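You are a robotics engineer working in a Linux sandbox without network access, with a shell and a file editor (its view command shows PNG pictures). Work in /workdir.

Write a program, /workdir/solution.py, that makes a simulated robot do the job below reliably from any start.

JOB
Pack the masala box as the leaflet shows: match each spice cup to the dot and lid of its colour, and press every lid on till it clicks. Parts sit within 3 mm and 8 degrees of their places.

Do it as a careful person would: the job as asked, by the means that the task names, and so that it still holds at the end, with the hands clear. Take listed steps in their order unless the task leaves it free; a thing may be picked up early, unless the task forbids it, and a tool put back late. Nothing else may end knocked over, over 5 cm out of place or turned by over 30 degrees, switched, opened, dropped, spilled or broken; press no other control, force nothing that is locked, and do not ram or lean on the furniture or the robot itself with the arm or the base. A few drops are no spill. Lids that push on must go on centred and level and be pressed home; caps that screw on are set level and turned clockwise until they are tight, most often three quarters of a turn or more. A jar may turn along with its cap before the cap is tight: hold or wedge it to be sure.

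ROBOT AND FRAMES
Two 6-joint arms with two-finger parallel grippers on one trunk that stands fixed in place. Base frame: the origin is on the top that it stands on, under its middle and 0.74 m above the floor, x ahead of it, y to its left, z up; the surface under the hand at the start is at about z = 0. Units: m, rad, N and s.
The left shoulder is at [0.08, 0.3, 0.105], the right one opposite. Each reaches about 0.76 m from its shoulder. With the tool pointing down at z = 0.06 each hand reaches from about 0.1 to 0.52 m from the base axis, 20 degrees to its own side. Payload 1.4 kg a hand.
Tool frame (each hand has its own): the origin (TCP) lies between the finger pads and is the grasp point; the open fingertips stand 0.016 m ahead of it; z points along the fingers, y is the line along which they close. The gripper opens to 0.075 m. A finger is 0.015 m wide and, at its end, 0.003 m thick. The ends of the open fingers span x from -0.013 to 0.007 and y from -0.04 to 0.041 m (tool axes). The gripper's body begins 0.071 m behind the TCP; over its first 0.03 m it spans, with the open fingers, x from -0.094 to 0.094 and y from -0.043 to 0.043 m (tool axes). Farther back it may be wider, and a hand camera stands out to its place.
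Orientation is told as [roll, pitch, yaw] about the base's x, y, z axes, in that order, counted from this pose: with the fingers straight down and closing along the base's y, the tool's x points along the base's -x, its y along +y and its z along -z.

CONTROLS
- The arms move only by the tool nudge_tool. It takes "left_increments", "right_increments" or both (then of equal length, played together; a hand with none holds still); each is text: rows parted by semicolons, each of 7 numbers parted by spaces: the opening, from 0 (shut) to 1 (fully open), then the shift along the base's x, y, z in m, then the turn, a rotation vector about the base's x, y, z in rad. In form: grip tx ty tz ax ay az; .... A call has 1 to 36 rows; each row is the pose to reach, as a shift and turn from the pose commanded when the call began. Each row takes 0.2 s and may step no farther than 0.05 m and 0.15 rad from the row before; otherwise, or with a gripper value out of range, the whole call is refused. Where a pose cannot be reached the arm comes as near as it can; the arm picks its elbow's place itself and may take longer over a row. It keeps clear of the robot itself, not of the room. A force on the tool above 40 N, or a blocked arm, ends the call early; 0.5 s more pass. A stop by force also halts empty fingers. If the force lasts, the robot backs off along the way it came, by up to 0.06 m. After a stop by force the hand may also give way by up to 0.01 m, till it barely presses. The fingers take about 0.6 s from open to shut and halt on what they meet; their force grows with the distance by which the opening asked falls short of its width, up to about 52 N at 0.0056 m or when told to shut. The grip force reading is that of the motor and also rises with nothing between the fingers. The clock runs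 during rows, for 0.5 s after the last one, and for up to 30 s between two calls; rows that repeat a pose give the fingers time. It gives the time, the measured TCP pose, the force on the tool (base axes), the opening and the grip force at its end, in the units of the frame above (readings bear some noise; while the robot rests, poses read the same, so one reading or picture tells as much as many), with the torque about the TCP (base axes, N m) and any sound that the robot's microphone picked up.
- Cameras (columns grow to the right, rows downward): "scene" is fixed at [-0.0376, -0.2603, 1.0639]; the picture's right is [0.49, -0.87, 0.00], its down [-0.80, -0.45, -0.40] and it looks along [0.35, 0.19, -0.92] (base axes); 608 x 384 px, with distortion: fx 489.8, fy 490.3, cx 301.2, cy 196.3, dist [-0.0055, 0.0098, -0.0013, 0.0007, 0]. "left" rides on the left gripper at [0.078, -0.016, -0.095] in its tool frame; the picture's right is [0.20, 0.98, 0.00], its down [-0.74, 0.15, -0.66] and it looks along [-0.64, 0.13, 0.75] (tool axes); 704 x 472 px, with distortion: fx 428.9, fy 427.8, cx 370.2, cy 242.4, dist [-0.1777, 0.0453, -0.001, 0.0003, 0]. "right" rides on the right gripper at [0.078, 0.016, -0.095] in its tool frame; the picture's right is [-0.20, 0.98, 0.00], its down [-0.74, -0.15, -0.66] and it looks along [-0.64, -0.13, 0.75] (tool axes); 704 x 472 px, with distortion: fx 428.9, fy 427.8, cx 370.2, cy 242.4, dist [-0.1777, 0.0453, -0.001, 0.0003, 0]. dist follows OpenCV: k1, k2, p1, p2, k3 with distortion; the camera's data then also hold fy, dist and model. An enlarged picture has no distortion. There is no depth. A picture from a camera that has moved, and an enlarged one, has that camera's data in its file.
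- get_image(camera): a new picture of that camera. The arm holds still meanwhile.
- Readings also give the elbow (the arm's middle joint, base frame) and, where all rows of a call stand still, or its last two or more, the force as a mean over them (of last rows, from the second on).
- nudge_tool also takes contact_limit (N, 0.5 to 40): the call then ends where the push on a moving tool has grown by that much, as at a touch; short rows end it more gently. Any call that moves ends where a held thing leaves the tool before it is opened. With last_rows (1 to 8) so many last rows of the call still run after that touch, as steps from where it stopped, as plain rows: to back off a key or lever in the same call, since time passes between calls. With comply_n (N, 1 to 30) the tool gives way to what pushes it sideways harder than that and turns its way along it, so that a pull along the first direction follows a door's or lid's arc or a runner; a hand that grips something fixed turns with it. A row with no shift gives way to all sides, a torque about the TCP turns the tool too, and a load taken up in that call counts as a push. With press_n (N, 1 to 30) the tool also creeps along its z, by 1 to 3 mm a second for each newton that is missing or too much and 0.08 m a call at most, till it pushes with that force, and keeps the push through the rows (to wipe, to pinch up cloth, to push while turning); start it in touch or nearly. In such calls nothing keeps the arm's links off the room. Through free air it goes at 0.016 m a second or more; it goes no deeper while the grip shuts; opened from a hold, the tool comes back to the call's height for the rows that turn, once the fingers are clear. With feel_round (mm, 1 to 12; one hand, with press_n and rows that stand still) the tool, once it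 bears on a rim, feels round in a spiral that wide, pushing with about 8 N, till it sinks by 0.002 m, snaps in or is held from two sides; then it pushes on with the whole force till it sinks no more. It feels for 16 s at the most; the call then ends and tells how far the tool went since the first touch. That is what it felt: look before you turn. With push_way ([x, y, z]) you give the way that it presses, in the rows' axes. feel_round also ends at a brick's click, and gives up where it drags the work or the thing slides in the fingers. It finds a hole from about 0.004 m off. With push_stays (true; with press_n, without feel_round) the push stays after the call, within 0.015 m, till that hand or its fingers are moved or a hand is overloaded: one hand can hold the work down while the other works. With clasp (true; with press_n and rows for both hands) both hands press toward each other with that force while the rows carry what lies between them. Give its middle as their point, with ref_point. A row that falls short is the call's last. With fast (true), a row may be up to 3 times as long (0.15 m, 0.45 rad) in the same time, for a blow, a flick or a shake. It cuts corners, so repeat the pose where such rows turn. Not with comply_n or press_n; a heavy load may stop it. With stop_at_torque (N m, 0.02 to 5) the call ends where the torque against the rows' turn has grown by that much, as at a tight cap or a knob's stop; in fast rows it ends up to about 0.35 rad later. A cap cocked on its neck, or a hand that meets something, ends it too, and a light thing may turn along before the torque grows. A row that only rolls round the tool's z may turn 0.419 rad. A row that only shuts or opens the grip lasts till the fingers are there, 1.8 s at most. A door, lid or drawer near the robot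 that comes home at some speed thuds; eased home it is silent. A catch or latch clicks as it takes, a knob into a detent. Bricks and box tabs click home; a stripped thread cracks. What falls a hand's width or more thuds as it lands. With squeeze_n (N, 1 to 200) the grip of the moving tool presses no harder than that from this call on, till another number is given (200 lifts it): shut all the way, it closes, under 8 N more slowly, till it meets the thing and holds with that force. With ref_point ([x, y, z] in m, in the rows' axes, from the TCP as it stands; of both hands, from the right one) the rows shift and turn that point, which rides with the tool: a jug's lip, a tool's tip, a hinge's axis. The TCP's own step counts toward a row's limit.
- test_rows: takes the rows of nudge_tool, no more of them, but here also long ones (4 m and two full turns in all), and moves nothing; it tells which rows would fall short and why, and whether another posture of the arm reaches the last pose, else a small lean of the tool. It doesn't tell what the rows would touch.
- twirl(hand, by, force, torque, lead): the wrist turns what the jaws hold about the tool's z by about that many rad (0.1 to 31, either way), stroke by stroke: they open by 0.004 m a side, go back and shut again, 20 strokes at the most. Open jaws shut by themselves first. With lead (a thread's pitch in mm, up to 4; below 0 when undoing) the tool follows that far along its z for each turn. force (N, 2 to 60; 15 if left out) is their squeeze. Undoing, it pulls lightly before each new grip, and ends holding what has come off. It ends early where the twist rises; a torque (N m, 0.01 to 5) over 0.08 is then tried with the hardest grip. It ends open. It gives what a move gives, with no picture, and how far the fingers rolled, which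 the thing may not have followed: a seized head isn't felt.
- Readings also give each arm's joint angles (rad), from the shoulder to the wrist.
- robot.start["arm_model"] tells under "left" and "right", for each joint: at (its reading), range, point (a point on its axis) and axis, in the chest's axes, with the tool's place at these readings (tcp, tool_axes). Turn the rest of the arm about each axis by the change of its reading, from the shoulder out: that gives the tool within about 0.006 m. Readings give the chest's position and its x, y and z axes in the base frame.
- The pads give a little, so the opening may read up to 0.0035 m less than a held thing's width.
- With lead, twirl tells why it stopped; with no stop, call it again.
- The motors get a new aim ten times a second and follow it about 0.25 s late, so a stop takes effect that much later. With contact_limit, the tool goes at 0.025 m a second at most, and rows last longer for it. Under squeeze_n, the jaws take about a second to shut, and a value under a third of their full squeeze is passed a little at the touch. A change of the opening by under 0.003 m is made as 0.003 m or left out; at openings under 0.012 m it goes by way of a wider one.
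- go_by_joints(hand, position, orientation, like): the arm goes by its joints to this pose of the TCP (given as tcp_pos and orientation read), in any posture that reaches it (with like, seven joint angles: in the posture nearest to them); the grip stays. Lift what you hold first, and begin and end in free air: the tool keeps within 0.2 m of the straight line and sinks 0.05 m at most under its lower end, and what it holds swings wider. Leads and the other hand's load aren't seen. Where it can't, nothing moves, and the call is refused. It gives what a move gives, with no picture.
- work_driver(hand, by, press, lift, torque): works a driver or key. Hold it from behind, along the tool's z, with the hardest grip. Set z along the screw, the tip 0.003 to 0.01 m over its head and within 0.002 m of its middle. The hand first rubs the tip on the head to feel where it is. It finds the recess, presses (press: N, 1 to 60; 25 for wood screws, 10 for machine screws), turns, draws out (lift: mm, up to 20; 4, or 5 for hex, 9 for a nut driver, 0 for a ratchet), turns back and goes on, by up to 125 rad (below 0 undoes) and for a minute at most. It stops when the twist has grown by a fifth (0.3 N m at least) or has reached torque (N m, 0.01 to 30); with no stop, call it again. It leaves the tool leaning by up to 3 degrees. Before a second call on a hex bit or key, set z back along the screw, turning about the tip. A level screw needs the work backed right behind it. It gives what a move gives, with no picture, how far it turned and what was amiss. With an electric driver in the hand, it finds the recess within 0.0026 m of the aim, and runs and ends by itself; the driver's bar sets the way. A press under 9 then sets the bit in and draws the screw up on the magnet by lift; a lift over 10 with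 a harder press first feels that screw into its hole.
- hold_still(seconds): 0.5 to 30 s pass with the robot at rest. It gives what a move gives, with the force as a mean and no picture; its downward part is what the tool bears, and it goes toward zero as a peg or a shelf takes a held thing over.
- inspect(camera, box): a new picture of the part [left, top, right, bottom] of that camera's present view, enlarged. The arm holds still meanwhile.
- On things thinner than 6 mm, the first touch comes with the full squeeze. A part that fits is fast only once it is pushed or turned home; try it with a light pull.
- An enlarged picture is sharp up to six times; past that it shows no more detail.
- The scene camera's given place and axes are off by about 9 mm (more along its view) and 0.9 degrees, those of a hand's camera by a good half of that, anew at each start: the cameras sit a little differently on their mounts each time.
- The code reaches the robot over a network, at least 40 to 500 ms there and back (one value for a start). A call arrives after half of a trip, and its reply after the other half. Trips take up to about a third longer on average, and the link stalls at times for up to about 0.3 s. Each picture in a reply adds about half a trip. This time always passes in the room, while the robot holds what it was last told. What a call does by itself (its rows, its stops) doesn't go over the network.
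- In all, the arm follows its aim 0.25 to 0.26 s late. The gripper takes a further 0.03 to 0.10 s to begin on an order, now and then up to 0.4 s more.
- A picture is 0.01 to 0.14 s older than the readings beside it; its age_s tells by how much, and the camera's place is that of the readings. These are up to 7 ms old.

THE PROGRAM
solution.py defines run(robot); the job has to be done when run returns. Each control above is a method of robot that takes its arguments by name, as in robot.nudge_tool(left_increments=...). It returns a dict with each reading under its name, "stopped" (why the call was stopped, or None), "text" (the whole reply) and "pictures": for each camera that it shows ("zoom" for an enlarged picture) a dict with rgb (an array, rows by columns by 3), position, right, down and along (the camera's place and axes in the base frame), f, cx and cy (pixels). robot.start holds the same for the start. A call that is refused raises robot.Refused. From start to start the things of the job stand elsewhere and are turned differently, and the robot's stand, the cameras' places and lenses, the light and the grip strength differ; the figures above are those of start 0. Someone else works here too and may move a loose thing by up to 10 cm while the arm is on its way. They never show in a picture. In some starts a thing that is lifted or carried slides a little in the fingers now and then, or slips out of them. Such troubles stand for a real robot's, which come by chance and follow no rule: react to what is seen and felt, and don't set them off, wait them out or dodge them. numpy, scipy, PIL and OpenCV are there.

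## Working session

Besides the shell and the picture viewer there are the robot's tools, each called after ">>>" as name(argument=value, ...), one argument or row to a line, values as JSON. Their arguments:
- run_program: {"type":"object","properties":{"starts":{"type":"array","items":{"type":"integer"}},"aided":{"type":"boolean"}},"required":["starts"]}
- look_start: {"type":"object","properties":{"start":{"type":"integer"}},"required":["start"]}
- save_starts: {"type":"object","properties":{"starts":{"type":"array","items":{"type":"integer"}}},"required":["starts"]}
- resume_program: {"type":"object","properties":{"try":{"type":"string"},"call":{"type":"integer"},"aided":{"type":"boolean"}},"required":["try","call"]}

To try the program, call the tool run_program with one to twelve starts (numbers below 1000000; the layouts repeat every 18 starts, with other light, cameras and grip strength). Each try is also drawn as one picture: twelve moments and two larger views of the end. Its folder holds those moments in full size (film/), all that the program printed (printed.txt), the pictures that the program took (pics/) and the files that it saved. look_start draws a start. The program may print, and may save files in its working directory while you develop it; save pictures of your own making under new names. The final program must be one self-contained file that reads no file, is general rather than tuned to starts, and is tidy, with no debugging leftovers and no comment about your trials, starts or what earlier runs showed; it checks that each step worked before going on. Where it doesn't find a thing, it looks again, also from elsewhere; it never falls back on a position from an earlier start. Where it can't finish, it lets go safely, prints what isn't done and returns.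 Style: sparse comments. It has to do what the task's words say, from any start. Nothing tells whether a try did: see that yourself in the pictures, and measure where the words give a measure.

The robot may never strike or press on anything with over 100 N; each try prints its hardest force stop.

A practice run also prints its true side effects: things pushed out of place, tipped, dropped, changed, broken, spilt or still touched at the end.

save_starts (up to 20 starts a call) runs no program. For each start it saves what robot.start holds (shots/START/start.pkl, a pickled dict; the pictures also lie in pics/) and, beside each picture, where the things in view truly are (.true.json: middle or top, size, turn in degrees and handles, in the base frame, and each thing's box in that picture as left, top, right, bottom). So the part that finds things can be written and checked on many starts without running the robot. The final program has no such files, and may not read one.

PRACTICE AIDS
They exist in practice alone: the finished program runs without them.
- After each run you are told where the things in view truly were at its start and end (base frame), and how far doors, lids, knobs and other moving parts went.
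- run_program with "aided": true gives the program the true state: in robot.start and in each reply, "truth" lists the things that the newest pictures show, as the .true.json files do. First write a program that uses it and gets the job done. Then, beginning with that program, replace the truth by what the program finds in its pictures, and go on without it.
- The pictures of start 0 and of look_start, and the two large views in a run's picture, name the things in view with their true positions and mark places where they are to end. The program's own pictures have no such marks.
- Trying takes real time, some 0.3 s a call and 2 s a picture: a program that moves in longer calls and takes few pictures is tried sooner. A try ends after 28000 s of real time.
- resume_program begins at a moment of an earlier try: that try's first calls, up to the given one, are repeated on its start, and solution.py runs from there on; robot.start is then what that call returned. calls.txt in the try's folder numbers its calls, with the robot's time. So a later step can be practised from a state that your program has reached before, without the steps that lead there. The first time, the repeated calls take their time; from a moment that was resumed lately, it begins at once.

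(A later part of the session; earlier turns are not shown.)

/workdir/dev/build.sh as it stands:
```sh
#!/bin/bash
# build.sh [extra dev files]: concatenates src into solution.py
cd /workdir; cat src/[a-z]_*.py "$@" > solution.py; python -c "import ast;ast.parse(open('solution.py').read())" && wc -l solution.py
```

View /workdir/tmp/sheet.png

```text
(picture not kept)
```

```bash
cd /workdir && dev/build.sh && sed -n 1,430p solution.py
```

```text
1797 solution.py
"""Packs the masala box: seven cups, their lids, the glass lid and the spoon."""
from collections import namedtuple
from itertools import cycle, product

import cv2
import numpy as np
from scipy.optimize import least_squares
from scipy.spatial.transform import Rotation

UP = np.array([0.0, 0.0, 1.0])
DOWN = np.diag([-1.0, 1.0, -1.0])


# ---------------------------------------------------------------- geometry

def rx(a):
    c, s = np.cos(a), np.sin(a)
    return np.array([[1, 0, 0], [0, c, -s], [0, s, c]])


def ry(a):
    c, s = np.cos(a), np.sin(a)
    return np.array([[c, 0, s], [0, 1, 0], [-s, 0, c]])


def rz(a):
    c, s = np.cos(a), np.sin(a)
    return np.array([[c, -s, 0], [s, c, 0], [0, 0, 1]])


def rot(v):
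    return cv2.Rodrigues(np.array(v, float))[0]


def rotvec(R):
    return Rotation.from_matrix(R).as_rotvec()


def pose(R, p):
    T = np.eye(4)
    T[:3, :3], T[:3, 3] = R, p
    return T


def shift(*p):
    return pose(np.eye(3), p)


def lifted(T, height):
    return shift(0, 0, height) @ T


def inv(T):
    return pose(T[:3, :3].T, -T[:3, :3].T @ T[:3, 3])


def apply(T, pts):
    return np.asarray(pts) @ T[:3, :3].T + T[:3, 3]


def moved(T, x):
    """T turned about its own origin by x[:3] and shifted by x[3:], in base axes."""
    return pose(rot(x[:3]) @ T[:3, :3], T[:3, 3] + x[3:])


def between(A, B):
    return np.r_[rotvec(B[:3, :3] @ A[:3, :3].T), B[:3, 3] - A[:3, 3]]


def norm(v):
    return np.linalg.norm(v, axis=-1)


def unit(v):
    return np.asarray(v, float) / np.maximum(norm(v), 1e-12)[..., None]


def tilt(T):
    return float(np.arccos(np.clip(T[2, 2], -1, 1)))


def grid(*axes):
    return np.stack(np.meshgrid(*axes, indexing='ij'), -1).reshape(-1, len(axes))


# ---------------------------------------------------------------- arm and gripper

SIDE = {'left': 1.0, 'right': -1.0}
Q_LOW = np.array([-2.583, -1.535, 0.035, -1.535, 0.035, -2.059])
Q_HIGH = np.array([3.019, 2.059, 3.054, 1.535, 3.106, 2.059])
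UPPER, FORE, FORE_BEND = 0.264, float(np.hypot(0.245, 0.06)), float(np.arctan2(0.06, 0.245))
WRIST, HAND = 0.074, np.array([-0.044, 0.0, -0.1663])
OPEN = 0.075
MOUNT = {'left': pose(rot([-0.5992, -0.4877, 1.3036]), [0.078, -0.016, -0.095]),
         'right': pose(rot([-0.5148, -0.6326, 1.69]), [0.078, 0.016, -0.095])}
PAD = np.array([0, 0, 0.01])
FINGER_FRONT = 0.007
# Rows of a finger's wedge: tool z, x of its back edge, thickness.
FINGER = np.array([[0.016, -0.0038, 0.0026], [0.008, -0.0122, 0.004], [0.0, -0.0198, 0.0055],
                   [-0.012, -0.0292, 0.0079], [-0.022, -0.0372, 0.0121], [-0.032, -0.052, 0.0164],
                   [-0.048, -0.096, 0.027], [-0.071, -0.096, 0.027]])


def tool_axes(yaw, pitch):
    """Fingers down, leaning outward by pitch toward the heading yaw."""
    return rz(yaw) @ ry(-pitch) @ DOWN


def heading(hand, p):
    return float(np.arctan2(p[1] - 0.3 * SIDE[hand], p[0] - 0.06))


def fk(hand, q):
    s = SIDE[hand]
    R0 = rz(-s * q[0])
    R1 = R0 @ ry(q[1])
    R2 = R1 @ ry(q[2] - np.pi / 2)
    R3 = R2 @ ry(q[3] - np.pi / 2)
    R5 = R3 @ rx(s * (q[4] - np.pi / 2)) @ rz(s * q[5])
    wrist = R0 @ [0.02, 0, 0] + R1 @ [0, 0, UPPER] + R2 @ [0.245, 0, 0.06] + R3 @ [0, 0, -WRIST]
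    return pose(R5 @ DOWN, wrist + R5 @ HAND + [0.06, 0.3 * s, 0.105])


def ik(hand, T):
    """Joint angles for one pose or a stack of poses; NaN where out of reach."""
    s = SIDE[hand]
    R = T[..., :3, :3] @ DOWN
    w = T[..., :3, 3] - R @ HAND - [0.06, 0.3 * s, 0.105]
    yaw = np.arctan2(w[..., 1], w[..., 0])
    cos, sin = np.cos(yaw)[..., None], np.sin(yaw)[..., None]
    ahead, across = cos * R[..., 0, :] + sin * R[..., 1, :], cos * R[..., 1, :] - sin * R[..., 0, :]
    roll = np.arcsin(np.clip(-across[..., 2], -1, 1))
    pitch = np.arctan2(ahead[..., 2], R[..., 2, 2])
    r, h = norm(w[..., :2]) - 0.02 + WRIST * np.sin(pitch), w[..., 2] + WRIST * np.cos(pitch)
    d = np.hypot(r, h)
    with np.errstate(invalid='ignore'):
        q1 = np.arctan2(r, h) - np.arccos((d * d + UPPER ** 2 - FORE ** 2) / (2 * d * UPPER))
        q2 = np.arccos((d * d - UPPER ** 2 - FORE ** 2) / (2 * UPPER * FORE)) + FORE_BEND
    spin = np.arctan2(across[..., 0], across[..., 1])
    return np.stack([-s * yaw, q1, q2, pitch - q1 - q2 + np.pi, np.pi / 2 + s * roll, s * spin], -1)


def read_pose(reply, hand):
    return pose(Rotation.from_euler('xyz', reply[hand + '_orientation']).as_matrix() @ DOWN, reply[hand + '_tcp_pos'])


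class Model:
    """Where a hand truly is for its readings: joint offsets, sag under gravity and the lean of the arm's foot."""
    MEAN = np.array([0, 6, 6, 0, 0, 0, 0, -16, 0, 4, 0, 0, 0, 0, 0, 0, 0, -2.4, 16]) / 1000
    SPREAD = np.array([8, 3, 4, 40, 30, 30, 3.5, 3, 1, 9, 2, 1.5, 1, 1, 1, 0.3, 0.5, 0.5, 18]) / 1000

    def __init__(self, hand, x=MEAN):
        self.hand, self.x = hand, x
        foot = shift(0.06, 0.3 * SIDE[hand], 0)
        self.foot = moved(foot, x[6:12]) @ inv(foot)
        self.wrist = pose(rot(x[12:15]), x[15:18])

    def slack(self, q):
        fore = q[..., 1] + q[..., 2] - np.pi / 2
        hand = -0.15 * np.sin(fore + q[..., 3] - np.pi / 2)
        elbow = 0.245 * np.cos(fore) + 0.06 * np.sin(fore) + 0.7 * hand
        shoulder = 1.3 * UPPER * np.sin(q[..., 1]) + elbow
        return self.x[:6] + np.stack([0 * hand, 0.012 * shoulder, self.x[18] * elbow, 0.087 * hand,
                                      0.0127 * np.cos(q[..., 4]), 0 * hand], -1)

    def tool(self, q):
        return self.foot @ fk(self.hand, q + self.slack(q)) @ self.wrist

    def joints(self, T):
        q = ik(self.hand, inv(self.foot) @ T @ inv(self.wrist))
        return q - self.slack(q - self.slack(q))

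    def ease(self, T):
        """How far (rad) the joints stay from their limits and the elbow from being stretched."""
        q = self.joints(T)
        room = np.minimum(np.minimum(q - Q_LOW, Q_HIGH - q).min(-1), (q[..., 2] - FORE_BEND - 0.3) / 2)
        return np.nan_to_num(room, nan=-1.0)


# ---------------------------------------------------------------- the parts

COLOURS = ['yellow', 'red', 'green', 'white', 'black', 'blue', 'orange']
SEATS = {c: 0.063 * np.array([np.cos(a), np.sin(a), 0]) + [0, 0, 0.004]
         for c, a in zip(COLOURS[1:], np.radians([-90, -30, 30, 90, 150, 210]))}
SEATS['yellow'] = np.array([0, 0, 0.004])
PAINTS = COLOURS + ['teak']
HOLDER = np.array([0, -0.121, 0.028])
LID_ON_CUP = np.array([0, 0, 0.029])
BOARD, TALLEST = 0.012, 0.106
BOARD_MIDDLE, BOARD_HALF = np.array([-0.05, 0.0]), np.array([0.16, 0.4])

# All measures are from a part's foot. A Drum is an upright cylinder. A Ring is an edge that shows in pictures: the
# 'far' or 'near' half or 'all' of a level circle, a 'hole', the 'flanks' of a cylinder, or an upright 'oval'.
# A circle's height is the radius to which that edge is rounded; its side is 1 or -1 if it shows only from above or below.
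Drum = namedtuple('Drum', 'radius bottom top hollow centre opaque', defaults=(False, (0.0, 0.0), True))
Ring = namedtuple('Ring', 'form radius z colour trust height centre side', defaults=(None, 1.0, 0.0, (0.0, 0.0), 0))
Shape = namedtuple('Shape', 'drums rings')


def shape_of(kind, colour=None):
    """A jar is a cup with its lid on, the cover is the glass lid, and the stub is what the spoon first stands in."""
    if kind == 'jar':
        return joined(shape_of('cup', colour), shape_of('lid', colour), LID_ON_CUP)
    if kind == 'cup':
        return Shape([Drum(0.026, 0, 0.036, True)],
                     [Ring('far', 0.02575, 0.036, colour, side=1), Ring('near', 0.025, 0.036, side=1),
                      Ring('near', 0.022, 0.004, colour, 0.3, 0.004, side=1), Ring('far', 0.0245, 0.021, None, 0.05, side=1),
                      Ring('flanks', 0.026, 0.004, colour, 1.0, 0.031), Ring('near', 0.026, 0.036, colour, side=-1),
                      Ring('far', 0.024, 0, colour, side=-1), Ring('near', 0.024, 0, side=-1)])
    if kind == 'lid':
        return Shape([Drum(0.029, 0, 0.0092), Drum(0.007, 0.0092, 0.026)],
                     [Ring('far', 0.0291, 0.0092, colour), Ring('near', 0.0292, 0.0092),
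                      Ring('near', 0.0289, -0.0005, colour, 0.5), Ring('flanks', 0.029, 0, colour, 1.0, 0.009),
                      Ring('all', 0.0062, 0.026, None, 0.2), Ring('near', 0.0066, 0.0093, None, 0.3),
                      Ring('flanks', 0.007, 0.01, None, 0.5, 0.015)])
    if kind == 'cover':
        return Shape([Drum(0.103, 0, 0.011, True), Drum(0.0995, 0.011, 0.0335, True), Drum(0.0135, 0.0335, 0.0595),
                      Drum(0.0865, 0.031, 0.034, True), Drum(0.0995, 0.031, 0.0335, opaque=False)],
                     [Ring('hole', 0.0856, 0.0341, 'white'), Ring('near', 0.0995, 0.0293, None, 0.2),
                      Ring('far', 0.0972, 0.0342, 'white', 0.5), Ring('near', 0.10275, 0.0105, None, 0.3),
                      Ring('flanks', 0.0135, 0.037, 'black', 2.0, 0.02), Ring('far', 0.012, 0.0593, 'black', 2.0)])
    if kind == 'spoon':
        return Shape([Drum(0.0038, 0, 0.0663), Drum(0.0125, 0.062, 0.094, opaque=False)],
                     [Ring('flanks', 0.0039, 0.003, 'teak', 1.0, 0.058), Ring('near', 0.0032, 0, 'teak', 2.0),
                      Ring('near', 0.0038, 0.0663, None, 2.0),
                      Ring('oval', 0.0128, 0.0778, 'teak', 1.0, 0.0162, (-0.0011, 0.0))])
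    if kind == 'stub':
        return Shape([Drum(0.0137, 0, 0.023)],
                     [Ring('far', 0.0137, 0.023, 'teak'), Ring('near', 0.0137, 0.023), Ring('near', 0.0137, 0, 'teak'),
                      Ring('near', 0.0057, 0.023, None, 2.0), Ring('flanks', 0.0137, 0, 'teak', 1.0, 0.023)])
    if kind == 'holder':
        return Shape([Drum(0.008, 0, HOLDER[2])],
                     [Ring('all', 0.008, HOLDER[2], None, 3.0), Ring('hole', 0.0056, HOLDER[2], None, 3.0)])
    return joined(Shape([Drum(0.1, 0, 0.04, True)],
                        [Ring('far', 0.0995, 0.04, None, 0.5), Ring('near', 0.0985, 0.0396, None, 0.2)]),
                  shape_of('holder'), HOLDER * [1, 1, 0])


def joined(shape, other, p=(0, 0, 0)):
    """A shape with another one added at p."""
    drums = [d._replace(bottom=d.bottom + p[2], top=d.top + p[2], centre=np.add(d.centre, p[:2])) for d in other.drums]
    rings = [r._replace(z=r.z + p[2], centre=np.add(r.centre, p[:2])) for r in other.rings]
    return Shape(shape.drums + drums, shape.rings + rings)


def box_shape(packed=()):
    """The box with the parts that are in it."""
    shape = shape_of('box')
    for colour, seat in SEATS.items():
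        if ('cup', colour) not in packed:
            shape = joined(shape, Shape([], [Ring('all', 0.0199, 0, colour)]), seat)
    for name in sorted(packed, key=str):
        if name[0] != 'spoon':
            shape = joined(shape, shape_of(*name), place_of(name))
    return shape


def place_of(name):
    """Where a part's foot belongs, in the box's axes."""
    kind, colour = name
    if colour:
        return SEATS[colour] + LID_ON_CUP * (kind == 'lid')
    return np.array([0, 0, 0.031]) if kind == 'cover' else HOLDER * [1, 1, 0] + SEATS['yellow']


def solids(shape, T):
    """Rows of origin, axis, radius, bottom, top, hollow, opaque."""
    return np.array([[*apply(T, [*d.centre, 0]), *T[:3, 2], d.radius, d.bottom, d.top, d.hollow, d.opaque]
                     for d in shape.drums])


def hidden(pts, eye, S, grow):
    """Which points the solids hide from the eye."""
    S = S[S[:, 10] > 0]
    rel, d = pts[:, None] - S[:, :3], eye - pts
    pz, dz = (rel * S[:, 3:6]).sum(-1), d @ S[:, 3:6].T + 1e-12
    a = np.maximum((d * d).sum(-1)[:, None] - dz ** 2, 1e-12)
    b = (rel * d[:, None]).sum(-1) - pz * dz
    disc = b * b - a * ((rel * rel).sum(-1) - pz ** 2 - (S[:, 6] + grow) ** 2)
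    root = np.sqrt(np.maximum(disc, 0))
    t0, t1 = (-b - root) / a, (-b + root) / a
    u0, u1 = (S[:, 7] - grow - pz) / dz, (S[:, 8] + grow - pz) / dz
    lo, hi = np.maximum(np.minimum(u0, u1), 0), np.minimum(np.maximum(u0, u1), 1)
    wall = ((t0 > lo) & (t0 < hi)) | ((t1 > lo) & (t1 < hi))
    return ((disc > 0) & np.where(S[:, 9] > 0, wall, np.maximum(t0, lo) < np.minimum(t1, hi))).any(1)


# ---------------------------------------------------------------- pictures

def sample(img, px):
    px = np.asarray(px, np.float32)
    flat = px.reshape(-1, 2)
    rows = np.resize(flat, (-(-len(flat) // 256), 256, 2))
    out = cv2.remap(img, rows, None, cv2.INTER_LINEAR, borderMode=cv2.BORDER_REPLICATE)
    return out.reshape(-1, *img.shape[2:])[:len(flat)].reshape(*px.shape[:-1], *img.shape[2:])


def tones(rgb):
    """Log brightness and two log colour ratios."""
    g = np.log(cv2.GaussianBlur(rgb.astype(np.float32), (0, 0), 0.7) + 20)
    return np.dstack([g.mean(2), 1.3 * (g[..., 0] - g[..., 1]), 1.3 * (g[..., 1] - g[..., 2])])


class View:
    def __init__(self, picture):
        self.rgb = np.ascontiguousarray(picture['rgb'])
        u, _, vt = np.linalg.svd(np.array([picture['right'], picture['down'], picture['along']], float).T)
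        self.T = pose(u @ vt, picture['position'])
        self.f = np.array([picture['f'], picture.get('fy', picture['f'])], float)
        self.c = np.array([picture['cx'], picture['cy']], float)
        self.dist = np.zeros(5) if picture.get('dist') is None else np.array(picture['dist'], float)
        self.size = np.array(self.rgb.shape[1::-1])
        self.tones = tones(self.rgb)
        self.light = cv2.GaussianBlur((self.rgb.astype(np.float32) / 255) ** 2, (0, 0), 0.5)
        self.hand_mask = np.zeros(self.rgb.shape[:2], np.float32)
        self.mount = self.photo = self.odds = None

    @property
    def eye(self):
        return self.T[:3, 3]

    def pixels(self, pts):
        z = np.maximum(pts[..., 2], 1e-3)
        x, y = pts[..., 0] / z, pts[..., 1] / z
        k1, k2, p1, p2, k3 = self.dist
        r2 = np.minimum(x * x + y * y, 2.0)
        g = 1 + r2 * (k1 + r2 * (k2 + r2 * k3))
        u = x * g + 2 * p1 * x * y + p2 * (r2 + 2 * x * x)
        v = y * g + 2 * p2 * x * y + p1 * (r2 + 2 * y * y)
        return np.clip(np.stack([u, v], -1) * self.f + self.c, -5000, 5000)

    def project(self, pts):
        return self.pixels(apply(inv(self.T), pts))

    def level(self, p, z):
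        """The point at height z that shows where p does."""
        return self.eye + (p - self.eye) * (z - self.eye[2]) / (p[2] - self.eye[2])

    def mask_fingers(self, mount, width):
        self.mount, mask = mount, np.zeros_like(self.hand_mask)
        for s in (1, -1):
            ring = np.array([[[x, s * (width / 2 + t), z] for x in (FINGER_FRONT, back) for t in (0, thick)]
                             for z, back, thick in FINGER])
            for piece in np.concatenate([ring[:-1], ring[1:]], 1):
                px = self.pixels(apply(inv(mount), piece)).round().astype(np.int32)
                cv2.fillConvexPoly(mask, cv2.convexHull(px), 1.0)
        self.hand_mask = cv2.dilate(mask, np.ones((7, 7)))
        self.hand_mask[int(self.pixels(apply(inv(mount), [FINGER_FRONT, 0, -0.058]))[1]):] = 1

    def sees(self, pts):
        px = self.project(pts)
        ok = (px > 4).all(-1) & (px < self.size - 5).all(-1)
        if self.mount is not None:
            before = apply(self.mount @ inv(self.T), pts)[..., 0] > FINGER_FRONT + 0.001
            ok &= before | (sample(self.hand_mask, px) < 0.5)
        return ok


def profiles(img, px, normal, s, breadth=1.5):
    line = px[:, None] + normal[:, None] * s[:, None]
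    side = breadth * normal[:, None, ::-1] * [1, -1]
    return sample(img, np.stack([line - side, line, line + side])).mean(0)


def find_edges(view, px, normal, sigma, colour=None, soft=0.12):
    """Distance along each normal to the likeliest edge, and its weight; colour (index or -1) lies inside."""
    step = 0.5 if sigma < 2 else 1.0
    reach, k = np.ceil(2.5 * sigma) + 3, int(round(1 / step))
    s = np.arange(-reach, reach + 0.01, step)
    tone = profiles(view.tones, px, normal, s, 2.5)
    e = norm(tone[:, 2 * k:] - tone[:, :-2 * k])
    s, peak = s[k + 1:-k - 1], e[:, 1:-1]
    gain = peak / (peak + soft) * (peak >= e[:, :-2]) * (peak > e[:, 2:])
    for index in set(() if colour is None else colour) - {-1}:
        m = colour == index
        inner, outer = (profiles(view.odds[index], px[m], normal[m], s + d) for d in (-2.5, 2.5))
        gain[m] *= 0.15 + 0.85 * np.sqrt(inner) * (1 - 0.6 * outer)
    best = np.argmax(gain * np.exp(-0.5 * (s / sigma) ** 2), 1)
    gap, weight = s[best], gain[np.arange(len(px)), best]
    # Blur acts on linear light, so only there does an edge lie where it is steepest.
    s = np.arange(-3, 3.01, 0.5)
    middle = s[1:] - 0.25
    window = np.exp(-0.5 * (middle / 1.3) ** 2)
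    for _ in range(3 if sigma < 2 else 1):
        slope = np.diff(profiles(view.light, px + normal * gap[:, None], normal, s), axis=1)
        way = (slope * window[:, None]).sum(1, keepdims=True)
        mass = np.maximum((slope * way).sum(-1), 0) * window
        gap = gap + np.clip(1.5 * (mass @ middle) / (mass.sum(1) + 1e-15), -0.5, 0.5)
    return gap, weight


def edge_map(view, blur):
    g = norm(np.dstack([cv2.Sobel(view.tones, -1, 1, 0), cv2.Sobel(view.tones, -1, 0, 1)])) / 4
    return cv2.GaussianBlur(g / (g + 0.2), (0, 0), blur)


def find_mount(hand, views):
    """The camera's place on the hand, from the outline of the open fingers."""
    front = [(FINGER_FRONT, t, z) for z, t in [(-0.032, 0.0162), (-0.022, 0.0119), (-0.012, 0.0077), (-0.006, 0.0063),
                                               (0.0, 0.0053), (0.008, 0.0038), (0.0155, 0.0025), (0.016, -0.0002)]]
    back = [(x, 0.0326 * (0.016 - z) - 0.0002, z) for z, x in [(0.016, -0.0038), (0.013, -0.007), (0.006, -0.0143),
                                                               (0.0, -0.0198), (-0.012, -0.0292), (-0.022, -0.0372)]]
    line = np.array(front + back) + [0, OPEN / 2, 0]
    start, run = (np.vstack([a, a * [1, -1, 1]]) for a in (line[:-1], np.diff(line, axis=0)))
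    pts = np.vstack([start + u * run for u in (0.1, 0.3, 0.5, 0.7, 0.9)])
    along = np.tile(unit(run), (5, 1))

    def image(x, p):
        return views[0].pixels(apply(inv(moved(MOUNT[hand], x)), p))

    offsets = grid(*[np.arange(-0.015, 0.0151, 0.001)] * 3)
    edges = sum(edge_map(v, 1.5) for v in views)
    x = np.r_[0, 0, 0, offsets[sample(edges, image(np.zeros(6), pts[::3] - offsets[:, None])).mean(1).argmax()]]
    for sigma in (4, 3, 2, 1.5, 1.5):
        px = image(x, pts)
        normal = unit((image(x, pts + 1e-4 * along) - px)[:, ::-1] * [1, -1])
        found = np.array([find_edges(v, px, normal, sigma, soft=0.5) for v in views])

        def misfit(y):
            gap = (((image(y, pts) - px) * normal).sum(1) - found[:, 0]) * found[:, 1]
            return np.r_[gap.ravel(), 50 * y[:3]]

        x = least_squares(misfit, x, loss='cauchy', f_scale=sigma / 6, x_scale=0.001).x
    return moved(MOUNT[hand], x)


# ---------------------------------------------------------------- finding things

Outline = namedtuple('Outline', 'pts px normal colour trust seen')
Fit = namedtuple('Fit', 'T quality seen proof info', defaults=(0.0, 0.0, 0.0, None))
```

```bash
cd /workdir && sed -n 430,830p solution.py
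```

```text
Fit = namedtuple('Fit', 'T quality seen proof info', defaults=(0.0, 0.0, 0.0, None))
NOTHING = np.zeros((0, 11))
GREY, WOOD, TABLE = np.array([[0.04, 0.11], [0.24, 0.28], [-0.11, 0.11]])
SURFACES = [(len(PAINTS), BOARD), (len(PAINTS) + 1, 0.0)]


def ramp(x, zero, one):
    return np.clip((x - zero) / (one - zero), 0, 1)


def find_grey(views):
    """A camera's colour cast: roughly from grey things, board and table together, then finely from the board."""
    ratios = np.vstack([v.tones[::6, ::6, 1:].reshape(-1, 2) for v in views])

    def near(centre, width):
        return np.exp(-0.5 * (norm(ratios - centre) / width) ** 2) + 1e-12

    casts = GREY + grid(*[np.arange(-0.25, 0.26, 0.05)] * 2)
    wood = WOOD + max(casts, key=lambda cast: np.prod([near(cast + tone, 0.06).mean() for tone in (0, WOOD, TABLE)]))
    for width in (0.07, 0.05, 0.04):
        wood = np.average(ratios, 0, near(wood, width))
    return wood - WOOD


def classify(view, grey):
    """Per pixel, the odds of each part colour and of bare board or table."""
    light, ratios = view.tones[..., 0], view.tones[..., 1:] - np.float32(grey)
    strength = np.hypot(ratios[..., 0], ratios[..., 1])
    hue = np.degrees(np.arctan2(ratios[..., 1], ratios[..., 0]))

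    def vivid(middle, width, weak, full):
        return ramp(abs((hue - middle + 180) % 360 - 180), width + 6, width - 6) * ramp(strength, weak, full)

    def near(centre, radius):
        return ramp(np.hypot(ratios[..., 0] - centre[0], ratios[..., 1] - centre[1]), 1.3 * radius, 0.7 * radius)

    bare = [near(WOOD, 0.11), near(TABLE, 0.08)]
    ground = np.maximum(*bare) * (1 - view.hand_mask)
    sums = cv2.resize(np.dstack([ground * light, ground]), None, fx=0.125, fy=0.125, interpolation=cv2.INTER_AREA)
    sums = cv2.GaussianBlur(sums, (0, 0), 6) + 0.1 * sums.mean((0, 1)) + 1e-4 * np.array([np.median(light), 1])
    light = light - cv2.resize(sums[..., 0] / sums[..., 1], tuple(view.size))
    ground = ground * ramp(light, -0.7, -0.45)
    plain = ramp(strength, 0.4, 0.27) * (1 - ground)
    odds = {'yellow': vivid(83, 15, 0.3, 0.55), 'orange': vivid(50, 17, 0.45, 0.62), 'red': vivid(4, 22, 0.2, 0.4),
            'green': vivid(132, 32, 0.25, 0.42), 'blue': vivid(235, 45, 0.12, 0.28),
            'teak': vivid(49, 13, 0.4, 0.52) * ramp(strength, 0.95, 0.78),
            'white': plain * ramp(light, -0.35, 0.0), 'black': plain * ramp(light, -0.1, -0.4)}
    view.odds = np.array([odds[c] for c in PAINTS] + [np.minimum(b, ground) for b in bare], np.float32)


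def outline(view, shape, T, others=NOTHING, spacing=5.0):
    """A shape's edge points that are in sight, with their pixels, outward normals and inner colours."""
    eye = apply(inv(T), view.eye)
    rows = []
    for ring in shape.rings:
        centre = np.array([*ring.centre, ring.z])
        to_eye = eye - centre
        if ring.side * to_eye[2] < 0:
            continue
        density = view.f[0] / max(norm(to_eye), 0.05) / spacing
        a = np.linspace(0, 2 * np.pi, int(np.clip(6.3 * ring.radius * density, 12, 240)), endpoint=False)
        if ring.form == 'flanks':
            off = norm(to_eye[:2])
            count = int(ring.height * density * off / norm(to_eye)) if off > ring.radius else 0
            turn = np.arccos(min(1.0, ring.radius / max(off, 1e-9)))
            out = np.repeat([rz(s * turn) @ unit(to_eye * [1, 1, 0]) for s in (1, -1)], count, 0)
            rise = np.tile(np.linspace(0, ring.height, count + 2)[1:-1], 2)
            pts, along = centre + ring.radius * out + rise[:, None] * UP, UP + 0 * out
        elif ring.form == 'oval':
            out, size = np.c_[0 * a, np.cos(a), np.sin(a)], np.array([0, ring.radius, ring.height])
            pts, along = centre + size * out, unit(size * np.cross([1, 0, 0], out))
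        else:
            out = np.c_[np.cos(a), np.sin(a), 0 * a]
            if ring.form in ('near', 'far'):
                out = out[(out @ to_eye > ring.radius) == (ring.form == 'near')]
            grazed = unit(to_eye[2] * out - (out @ to_eye - ring.radius)[:, None] * UP)
            pts, along = centre + ring.radius * out + ring.height * grazed, np.cross(UP, out)
            out = -out if ring.form == 'hole' else out
        colour = -1 if ring.colour is None else PAINTS.index(ring.colour)
        rows.append((pts, along, out, np.full(len(pts), colour), np.full(len(pts), ring.trust)))
    pts, along, out, colour, trust = (np.concatenate(column) for column in zip(*rows))
    pts, along, out = apply(T, pts), along @ T[:3, :3].T, out @ T[:3, :3].T
    own = ~hidden(pts, view.eye, solids(shape, T), -0.0012)
    ok = own & view.sees(pts) & ~hidden(pts, view.eye, others, 0.001)
    pts, px = pts[ok], view.project(pts[ok])
    normal = unit((view.project(pts + 1e-4 * along[ok]) - px)[:, ::-1] * [1, -1])
    normal *= np.sign(((view.project(pts + 1e-4 * out[ok]) - px) * normal).sum(1))[:, None]
    return Outline(pts, px, normal, colour[ok], trust[ok], ok.sum() / max(own.sum(), 1))


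def fit(view, shape, T, turn, slide, sigmas=(4, 3, 2, 1.5, 1.2), others=NOTHING, axes=np.eye(3)):
    """Fits a shape's edges; turn (rad) and slide (m) say how far it may be from T, about and along these axes."""
    prior = np.kron(np.eye(2), axes) / np.r_[np.broadcast_to(turn, 3), np.broadcast_to(slide, 3)]
    expected, prior = T, prior @ prior.T
    for sigma in sigmas:
        line = outline(view, shape, T, others)
        if len(line.pts) < 12:
            return Fit(T)
        gap, weight = find_edges(view, line.px, line.normal, sigma, line.colour)
        G = ((view.project(line.pts + 1e-5 * np.eye(3)[:, None]) - line.px) * line.normal).sum(-1).T / 1e-5
        J, x, off = np.c_[np.cross(line.pts - T[:3, 3], G), G], np.zeros(6), between(expected, T)
        for _ in range(5):
            w = line.trust * weight / (1 + ((gap - J @ x) / (0.5 * sigma)) ** 2) / sigma ** 2
            info = J.T @ (J * w[:, None])
            x = np.linalg.solve(info + prior, J.T @ (w * gap) - prior @ off)
        T = moved(T, x)
    support = weight * np.exp(-((gap - J @ x) / (1.5 / line.trust ** 0.25)) ** 2)
    proof = (support - 0.3).sum() * norm(T[:3, 3] - view.eye) / view.f[0] / 0.03
    return Fit(T, float(np.average(support, weights=line.trust)), line.seen, float(proof), info)


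def slide_match(view, shape, T, reach, others=NOTHING):
    """Slides a shape across the picture, at its own height, to where its colours and edges fit best."""
    line = outline(view, shape, T, others, 8.0)
    if len(line.pts) < 10:
        return 0.0, T
    mid, step = line.pts.mean(0), max(0.002, reach / 10)
    moves = grid(*[np.arange(-reach, reach + 1e-6, step)] * 2, [0])
    px = line.px + (view.project(mid + moves) - view.project(mid))[:, None]
    across = line.normal * max(1.5, 0.7 * step * view.f[0] / norm(mid - view.eye))
    change = norm(sample(view.tones, px + across) - sample(view.tones, px - across))
    score = change / (change + 0.3)
    for index in set(line.colour) - {-1}:
        m = line.colour == index
        inner, outer = (sample(view.odds[index], px[:, m] + s * 1.5 * across[m]) for s in (-1, 1))
        score[:, m] = 0.5 * score[:, m] * (1 + inner) + 0.5 * (inner - outer)
    score = np.average(score, 1, np.sqrt(line.trust))
    return float(score.max()), shift(*moves[score.argmax()]) @ T


def leans_all_round(angle, count):
    return [rot(angle * np.array([np.cos(a), np.sin(a), 0])) for a in np.arange(count) * 2 * np.pi / count]


def match_small(view, shape, p, others, guess=None, may_lie=False):
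    """The best pose of a cup or lid that shows near p. Which way round a cup lies is told only by a view of one end."""
    half = shift(0, 0, shape.drums[0].top / 2)

    def refine(T):
        return fit(view, shape, T, 0.15, (0.01, 0.01, 0.003), others=others)

    def merit(f):
        return f.proof - 0.1 * tilt(f.T) if f.seen else -9

    def slid(leans):
        return [slide_match(view, shape, pose(R, p) @ inv(half), 0.025, others) for R in leans]

    tries = slid([np.eye(3)]) + sorted(slid(leans_all_round(0.37, 8)), key=lambda t: -t[0])[:2]
    if guess is not None:
        tries.append(slide_match(view, shape, guess, 0.006, others))
    fits = [refine(T) for score, T in tries if score > 0.3]
    if may_lie:
        lying = [refine(T) for score, T in slid(leans_all_round(np.pi / 2, 16)) if score > 0.6]
        fits += [f for f in lying if abs(f.T[:3, 2] @ unit(view.eye - p)) > 0.25]
    best = max(fits, key=merit, default=Fit(shift(*p)))
    if best.quality > 0.3:
        nod = unit(np.cross(UP, p - view.eye))
        again = [moved(best.T @ half, np.r_[a * nod, 0, 0, 0]) @ inv(half) for a in (-0.16, 0.16)]
        best = max([best] + [refine(slide_match(view, shape, T, 0.004, others)[1]) for T in again], key=merit)
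    return best


def top_view(view, maps, low, high, z, step):
    """Maps laid onto a level plane, with the plane's points; zero where out of sight."""
    xs, ys = np.arange(low[0], high[0], step), np.arange(low[1], high[1], step)
    pts = grid(xs, ys, [z]).reshape(len(xs), len(ys), 3)
    px, ok = view.project(pts), view.sees(pts)
    return [sample(m, px) * ok for m in maps], pts


def spots(view, colour, low, high):
    """Places where a colour gathers over about a cup's width."""
    (flat,), pts = top_view(view, [view.odds[COLOURS.index(colour)]], low, high, 0.027, 0.004)
    blob = cv2.GaussianBlur(flat, (0, 0), 4.5) - 0.8 * cv2.GaussianBlur(flat, (0, 0), 12)
    peaks = (blob == cv2.dilate(blob, np.ones((9, 9)))) & (blob > 0.12)
    return pts[peaks][np.argsort(-blob[peaks])][:6]


def find_box(view, low, high, packed=()):
    """How many of the seats' colours show in their pattern, and the box's pose."""
    step, vivid = 0.004, [c for c in COLOURS if c != 'white']
    maps = {}
    for colour in vivid:
        z = BOARD + (0.04 if ('cup', colour) in packed else 0.004)
        (flat,), pts = top_view(view, [view.odds[PAINTS.index(colour)]], low - 0.07, high + 0.07, z, step)
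        maps[colour] = np.minimum(cv2.GaussianBlur(flat, (0, 0), 2.5) - 0.5 * cv2.GaussianBlur(flat, (0, 0), 8), 0.6)
    best = (0.0, np.eye(4))
    for yaw in np.radians(np.arange(0, 360, 6)):
        score = 0
        for colour in vivid:
            dx, dy, _ = rz(yaw) @ SEATS[colour] / step
            score = score + cv2.warpAffine(maps[colour], np.float32([[1, 0, -dy], [0, 1, -dx]]), flat.shape[::-1])
        if score.max() / 0.6 > best[0]:
            best = (score.max() / 0.6, pose(rz(yaw), [*pts.reshape(-1, 3)[score.argmax(), :2], BOARD]))
    return best


def disc(radius, step, inner=0.0):
    n = int(radius / step) + 1
    r = norm(grid(*[np.arange(-n, n + 1)] * 2)).reshape(2 * n + 1, -1) * step
    kernel = ((r <= radius) & (r >= inner)).astype(np.float32)
    return kernel / kernel.sum()


def cover_spots(view, low, high):
    """Places with a black knob in the middle of a bright band."""
    step, white, black = 0.004, view.odds[PAINTS.index('white')], view.odds[PAINTS.index('black')]
    (band,), pts = top_view(view, [white], low - 0.1, high + 0.1, BOARD + 0.035, step)
    (knob,), _ = top_view(view, [black], low - 0.1, high + 0.1, BOARD + 0.047, step)
    score = (cv2.filter2D(band, -1, disc(0.101, step, 0.088)) - 0.5 * cv2.filter2D(band, -1, disc(0.125, step, 0.11))
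             + 0.3 * (cv2.filter2D(knob, -1, disc(0.014, step)) - cv2.filter2D(knob, -1, disc(0.045, step, 0.03))))
    peaks = (score == cv2.dilate(score, np.ones((9, 9)))) & (score > 0.15)
    peaks &= ((pts[..., :2] > low) & (pts[..., :2] < high - [0.07, 0])).all(-1) & view.sees(pts)
    return pts[peaks][np.argsort(-score[peaks])][:3]


def match_cover(view, p, others=NOTHING):
    shape, half = shape_of('cover'), shift(0, 0, 0.035)
    leans = [np.eye(3)] + leans_all_round(0.1, 6)
    tries = [slide_match(view, shape, pose(R, [p[0], p[1], BOARD + 0.035 - k * 0.003]) @ inv(half), 0.016, others)
             for k, R in zip([0] + [1] * 6, leans)]
    fits = [fit(view, shape, T, 0.05, (0.01, 0.01, 0.003), (5, 4, 3, 2, 1.5, 1.2), others)
            for _, T in sorted(tries, key=lambda t: -t[0])[:3]]
    return max(fits, key=lambda f: f.proof)


def spoon_spots(view, low, high):
    """Places where the spoon's wood shows along a thin upright."""
    teak = view.odds[PAINTS.index('teak')]
    score = 0
    for z, width in ((0.011, 3.0), (0.035, 1.2), (0.05, 1.2), (0.08, 3.0)):
        (flat,), pts = top_view(view, [teak], low, high, BOARD + z, 0.002)
        score = score + cv2.GaussianBlur(flat, (0, 0), width) - cv2.GaussianBlur(flat, (0, 0), 4 * width)
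    peaks = (score == cv2.dilate(score, np.ones((15, 15)))) & (score > 0.4)
    return pts[peaks][np.argsort(-score[peaks])][:4]


def match_spoon(view, p, others=NOTHING):
    """The spoon in its stub, with x across its bowl; it faces the robot unless it is plainly turned."""
    spoon, stub = shape_of('spoon'), shape_of('stub')

    def refine(yaw):
        T = slide_match(view, joined(spoon, stub), pose(rz(yaw), [p[0], p[1], BOARD]), 0.012, others)[1]
        T = fit(view, joined(spoon, stub), T, (0.01, 0.01, 0.002), (0.01, 0.01, 0.001), (3, 2, 1.5, 1.2), others).T
        return fit(view, spoon, T, 1e-4, 1e-5, (1.2,), np.vstack([others, solids(stub, T)]))

    fits = [refine(yaw) for yaw in np.radians([0, 30, -30, 60, -60, 90])]
    return max(fits, key=lambda f: f.proof + 0.1 * (f is fits[0]))


def match_held(view, shape, tool, T, slide, others=NOTHING):
    """A part between the pads, where it may have swung about the line of the grip, or slid by about that much."""
    pivot = shift(*apply(inv(T) @ tool, PAD))
    shape = joined(Shape([], []), shape, -pivot[:3, 3])

    def refine(start, sigmas):
        return fit(view, shape, start, (0.02, 0.2, 0.02), (0.006, 0.001, slide), sigmas, others, tool[:3, :3])

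    best = refine(T @ pivot, (6, 4, 3, 2, 1.5, 1.2))
    if best.quality < 0.5:
        ways = grid(np.arange(-0.6, 0.61, 0.1), np.arange(-0.008, 0.0081, 0.004), np.arange(-slide, 0.0151, 0.003))
        tries = [moved(T @ pivot, np.r_[a * tool[:3, 1], tool[:3, :3] @ [x, 0, z]]) for a, x, z in ways]
        scores = [slide_match(view, shape, start, 0, others)[0] for start in tries]
        fits = [best] + [refine(tries[k], (5, 4, 3, 2, 1.5, 1.2)) for k in np.argsort(scores)[-4:]]
        best = max(fits, key=lambda f: f.proof + 0.05 * (f is best))
    return best._replace(T=best.T @ inv(pivot))


def match(view, name, p, others, guess=None, handled=False):
    if name[1]:
        return match_small(view, shape_of(*name), p, others, guess, handled and name[0] == 'cup')
    return match_cover(view, p, others) if name[0] == 'cover' else match_spoon(view, p, others)


# ---------------------------------------------------------------- room to move

TALL = 0.15


def hull(hand, width):
    """Balls (x, y, z, radius) that fill the hand."""
    balls = [[0.083, -0.016 * SIDE[hand], -0.11, 0.02], [0.045, 0, -0.11, 0.02], [-0.044, 0, -0.17, 0.045]]
    balls += [[x, y, -0.094, 0.023] for x in (-0.075, -0.035, 0.005) for y in (-0.023, 0.023)]
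    for z in (0.0147, 0.011, 0.007, 0.002, -0.004, -0.012, -0.022, -0.034, -0.048, -0.06):
        back, thick = (np.interp(-z, -FINGER[:, 0], FINGER[:, k]) for k in (1, 2))
        balls += [[x, s * (width + thick) / 2, z, thick / 2] for s in (1, -1)
                  for x in np.linspace(back + thick / 2, FINGER_FRONT - thick / 2, 5)]
    return np.array(balls)


def skin(kind, T):
    """Points (as balls) on the rim and underside of a part."""
    a = np.linspace(0, 2 * np.pi, 30, endpoint=False)
    out = np.c_[np.cos(a), np.sin(a), 0 * a]
    body = shape_of(kind).drums[0]
    pts = [k * body.radius * out for k in (0.3, 0.55, 0.8, 1)] + [body.radius * out + body.top * UP]
    return np.pad(apply(T, np.vstack(pts)), ((0, 0), (0, 1)))


def slab(top):
    return np.array([[0, 0, 0, 0, 0, 1, 2.0, -1, top, 0, 1]])


def fixtures(box):
    """The table, the robot's own feet and pole, and the leaflet that leans behind the box."""
    posts = [[x, y, 0, 0, 0, 1, r, 0, top, 0, 1] for x, y, r, top in
             [(0.06, 0.3, 0.06, 0.165), (0.06, -0.3, 0.06, 0.165), (0, 0, 0.035, 1.0), (0, 0, 0.07, 0.03)]]
    leaflet = [box[0, 3] + 0.183, box[1, 3], 0.135, *unit([1, 0, -0.52]), 0.24, 0, 0.02, 0, 1]
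    return np.vstack([slab(0.005), posts, leaflet])


def clearance(balls, T, S):
    """For each pose of the balls, their least distance from the solids."""
    centre = T[..., :3, 3].reshape(-1, 3)
    S = np.vstack([slab(-0.5), S[norm(S[:, None, :2] - centre[:, :2]).min(1) - S[:, 6] < 0.2]])
    pts = balls[:, :3] @ T[..., :3, :3].swapaxes(-1, -2) + T[..., None, :3, 3]
    z = pts @ S[:, 3:6].T - (S[:, :3] * S[:, 3:6]).sum(1)
    square = (pts ** 2).sum(-1)[..., None] - 2 * pts @ S[:, :3].T + (S[:, :3] ** 2).sum(1)
    side = np.sqrt(np.maximum(square - z * z, 0)) - S[:, 6]
    side = np.where((S[:, 9] > 0) & (S[:, 6] > 0.05), abs(side + 0.001) - 0.001, side)
    end = np.maximum(S[:, 7] - z, z - S[:, 8])
    gap = np.where((side > 0) & (end > 0), np.hypot(side, end), np.maximum(side, end))
    return (gap.min(-1) - balls[:, 3]).min(-1)


def to_polar(hand, T):
    """The wrist's reach and bearing, the tool's height, and its yaw (from that bearing), pitch and roll."""
    R = T[:3, :3] @ DOWN
    w = T[:3, 3] - R @ HAND - [0.06, 0.3 * SIDE[hand], 0]
    bearing = np.arctan2(w[1], w[0])
    return np.r_[norm(w[:2]), bearing, T[2, 3], Rotation.from_matrix(rz(-bearing) @ R).as_euler('ZYX')]


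def from_polar(hand, c):
    R = rz(c[1] + c[3]) @ ry(c[4]) @ rx(c[5])
    xy = rz(c[1])[:2, 0] * c[0] + (R @ HAND)[:2] + [0.06, 0.3 * SIDE[hand]]
    return pose(R @ DOWN, [*xy, c[2]])


def sweep(hand, a, b, step):
    """Poses from polar a (left out) to polar b, no more than step apart."""
    probe = [from_polar(hand, c) for c in np.linspace(a, b, 7)]
    moves = np.array([between(A, B) for A, B in zip(probe, probe[1:])])
    count = int(np.ceil(6 * max(norm(moves[:, 3:]).max() / step, norm(moves[:, :3]).max() / 0.11, 0.01)))
    return [from_polar(hand, c) for c in np.linspace(a, b, count + 1)[1:]]


def line(A, B, step, turn=0.11):
    x = between(A, B)
    count = int(np.ceil(max(norm(x[3:]) / step, norm(x[:3]) / turn, 0.01)))
    return [moved(A, x * k / count) for k in range(1, count + 1)]


def slimmed(S, balls, ends, margin):
    """The solids, with each tall post made just thin enough for the ends of a way to keep the margin from it."""
    S = S.copy()
    for k in np.flatnonzero(S[:, 8] > TALL):
        S[k, 6] -= max(margin + 0.002 - clearance(balls, ends, S[k:k + 1]).min(), 0)
    return S


def route(model, balls, A, B, S, margin):
    """Polar corners of the lowest way up from A, across and down to B, and by how much it falls short of the margin."""
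    hand, a, b = model.hand, to_polar(model.hand, A), to_polar(model.hand, B)

    def raised(c, level, ease, nods=(0,)):
        tries = [[c[0] + out, c[1], max(level, c[2]), c[3], c[4] - nod, c[5]]
                 for nod in nods for out in sorted(np.arange(-28, 13) * 0.005, key=abs)]
        T = np.array([from_polar(hand, t) for t in tries])
        free = clearance(balls, T, crowd[crowd[:, 8] > TALL]) > margin
        return np.array(tries[np.argmax(2 * (model.ease(T) > ease) + free)])

    def shortfall(way, solid, need):
        T = [T for start, end in zip(way, way[1:]) for T in sweep(hand, start, end, 0.012)]
        gap = clearance(balls, np.array([from_polar(hand, way[0])] + T), solid).min()
        return max(need - gap, 0.0) + (model.ease(np.array(T)).min() < min(ease[0] - 0.005, 0))

    ends = np.array([A, B])
    need, ease = np.minimum(clearance(balls, ends, S) - 0.002, 0.01), np.minimum(model.ease(ends) - 0.001, 0.04)
    best = (None, np.inf)
    for posts, bends in product((S, slimmed(S, balls, ends, margin)), (0, 3)):
        crowd = np.vstack([posts, slab(BOARD + 0.04)])
        for level in np.arange(min(a[2], b[2]), 0.24, 0.008):
            up, over = raised(a, level, ease[0]), raised(b, level, ease[1])
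            via = [raised(c, level, 0.1, (0, 0.15, 0.3, 0.45)) for c in np.linspace(up, over, bends + 2)[1:-1]]
            way = [a, up, *via, over, b]
            short = shortfall(way[:2], S, need[0]) + shortfall(way[1:-1], crowd, margin) + shortfall(way[-2:], S, need[1])
            if short == 0:
                return way, short
            if short < best[1] - 0.001:
                best = (way, short)
    return best


# ---------------------------------------------------------------- what is known of the table

PARTS = [(kind, colour) for kind in ('cup', 'lid') for colour in COLOURS] + [('cover', None), ('spoon', None)]
MIDDLE = {'cup': 0.018, 'jar': 0.018, 'lid': 0.0046, 'cover': 0.035, 'spoon': 0.05}
Sighting = namedtuple('Sighting', 'name T proof sharpness')
```

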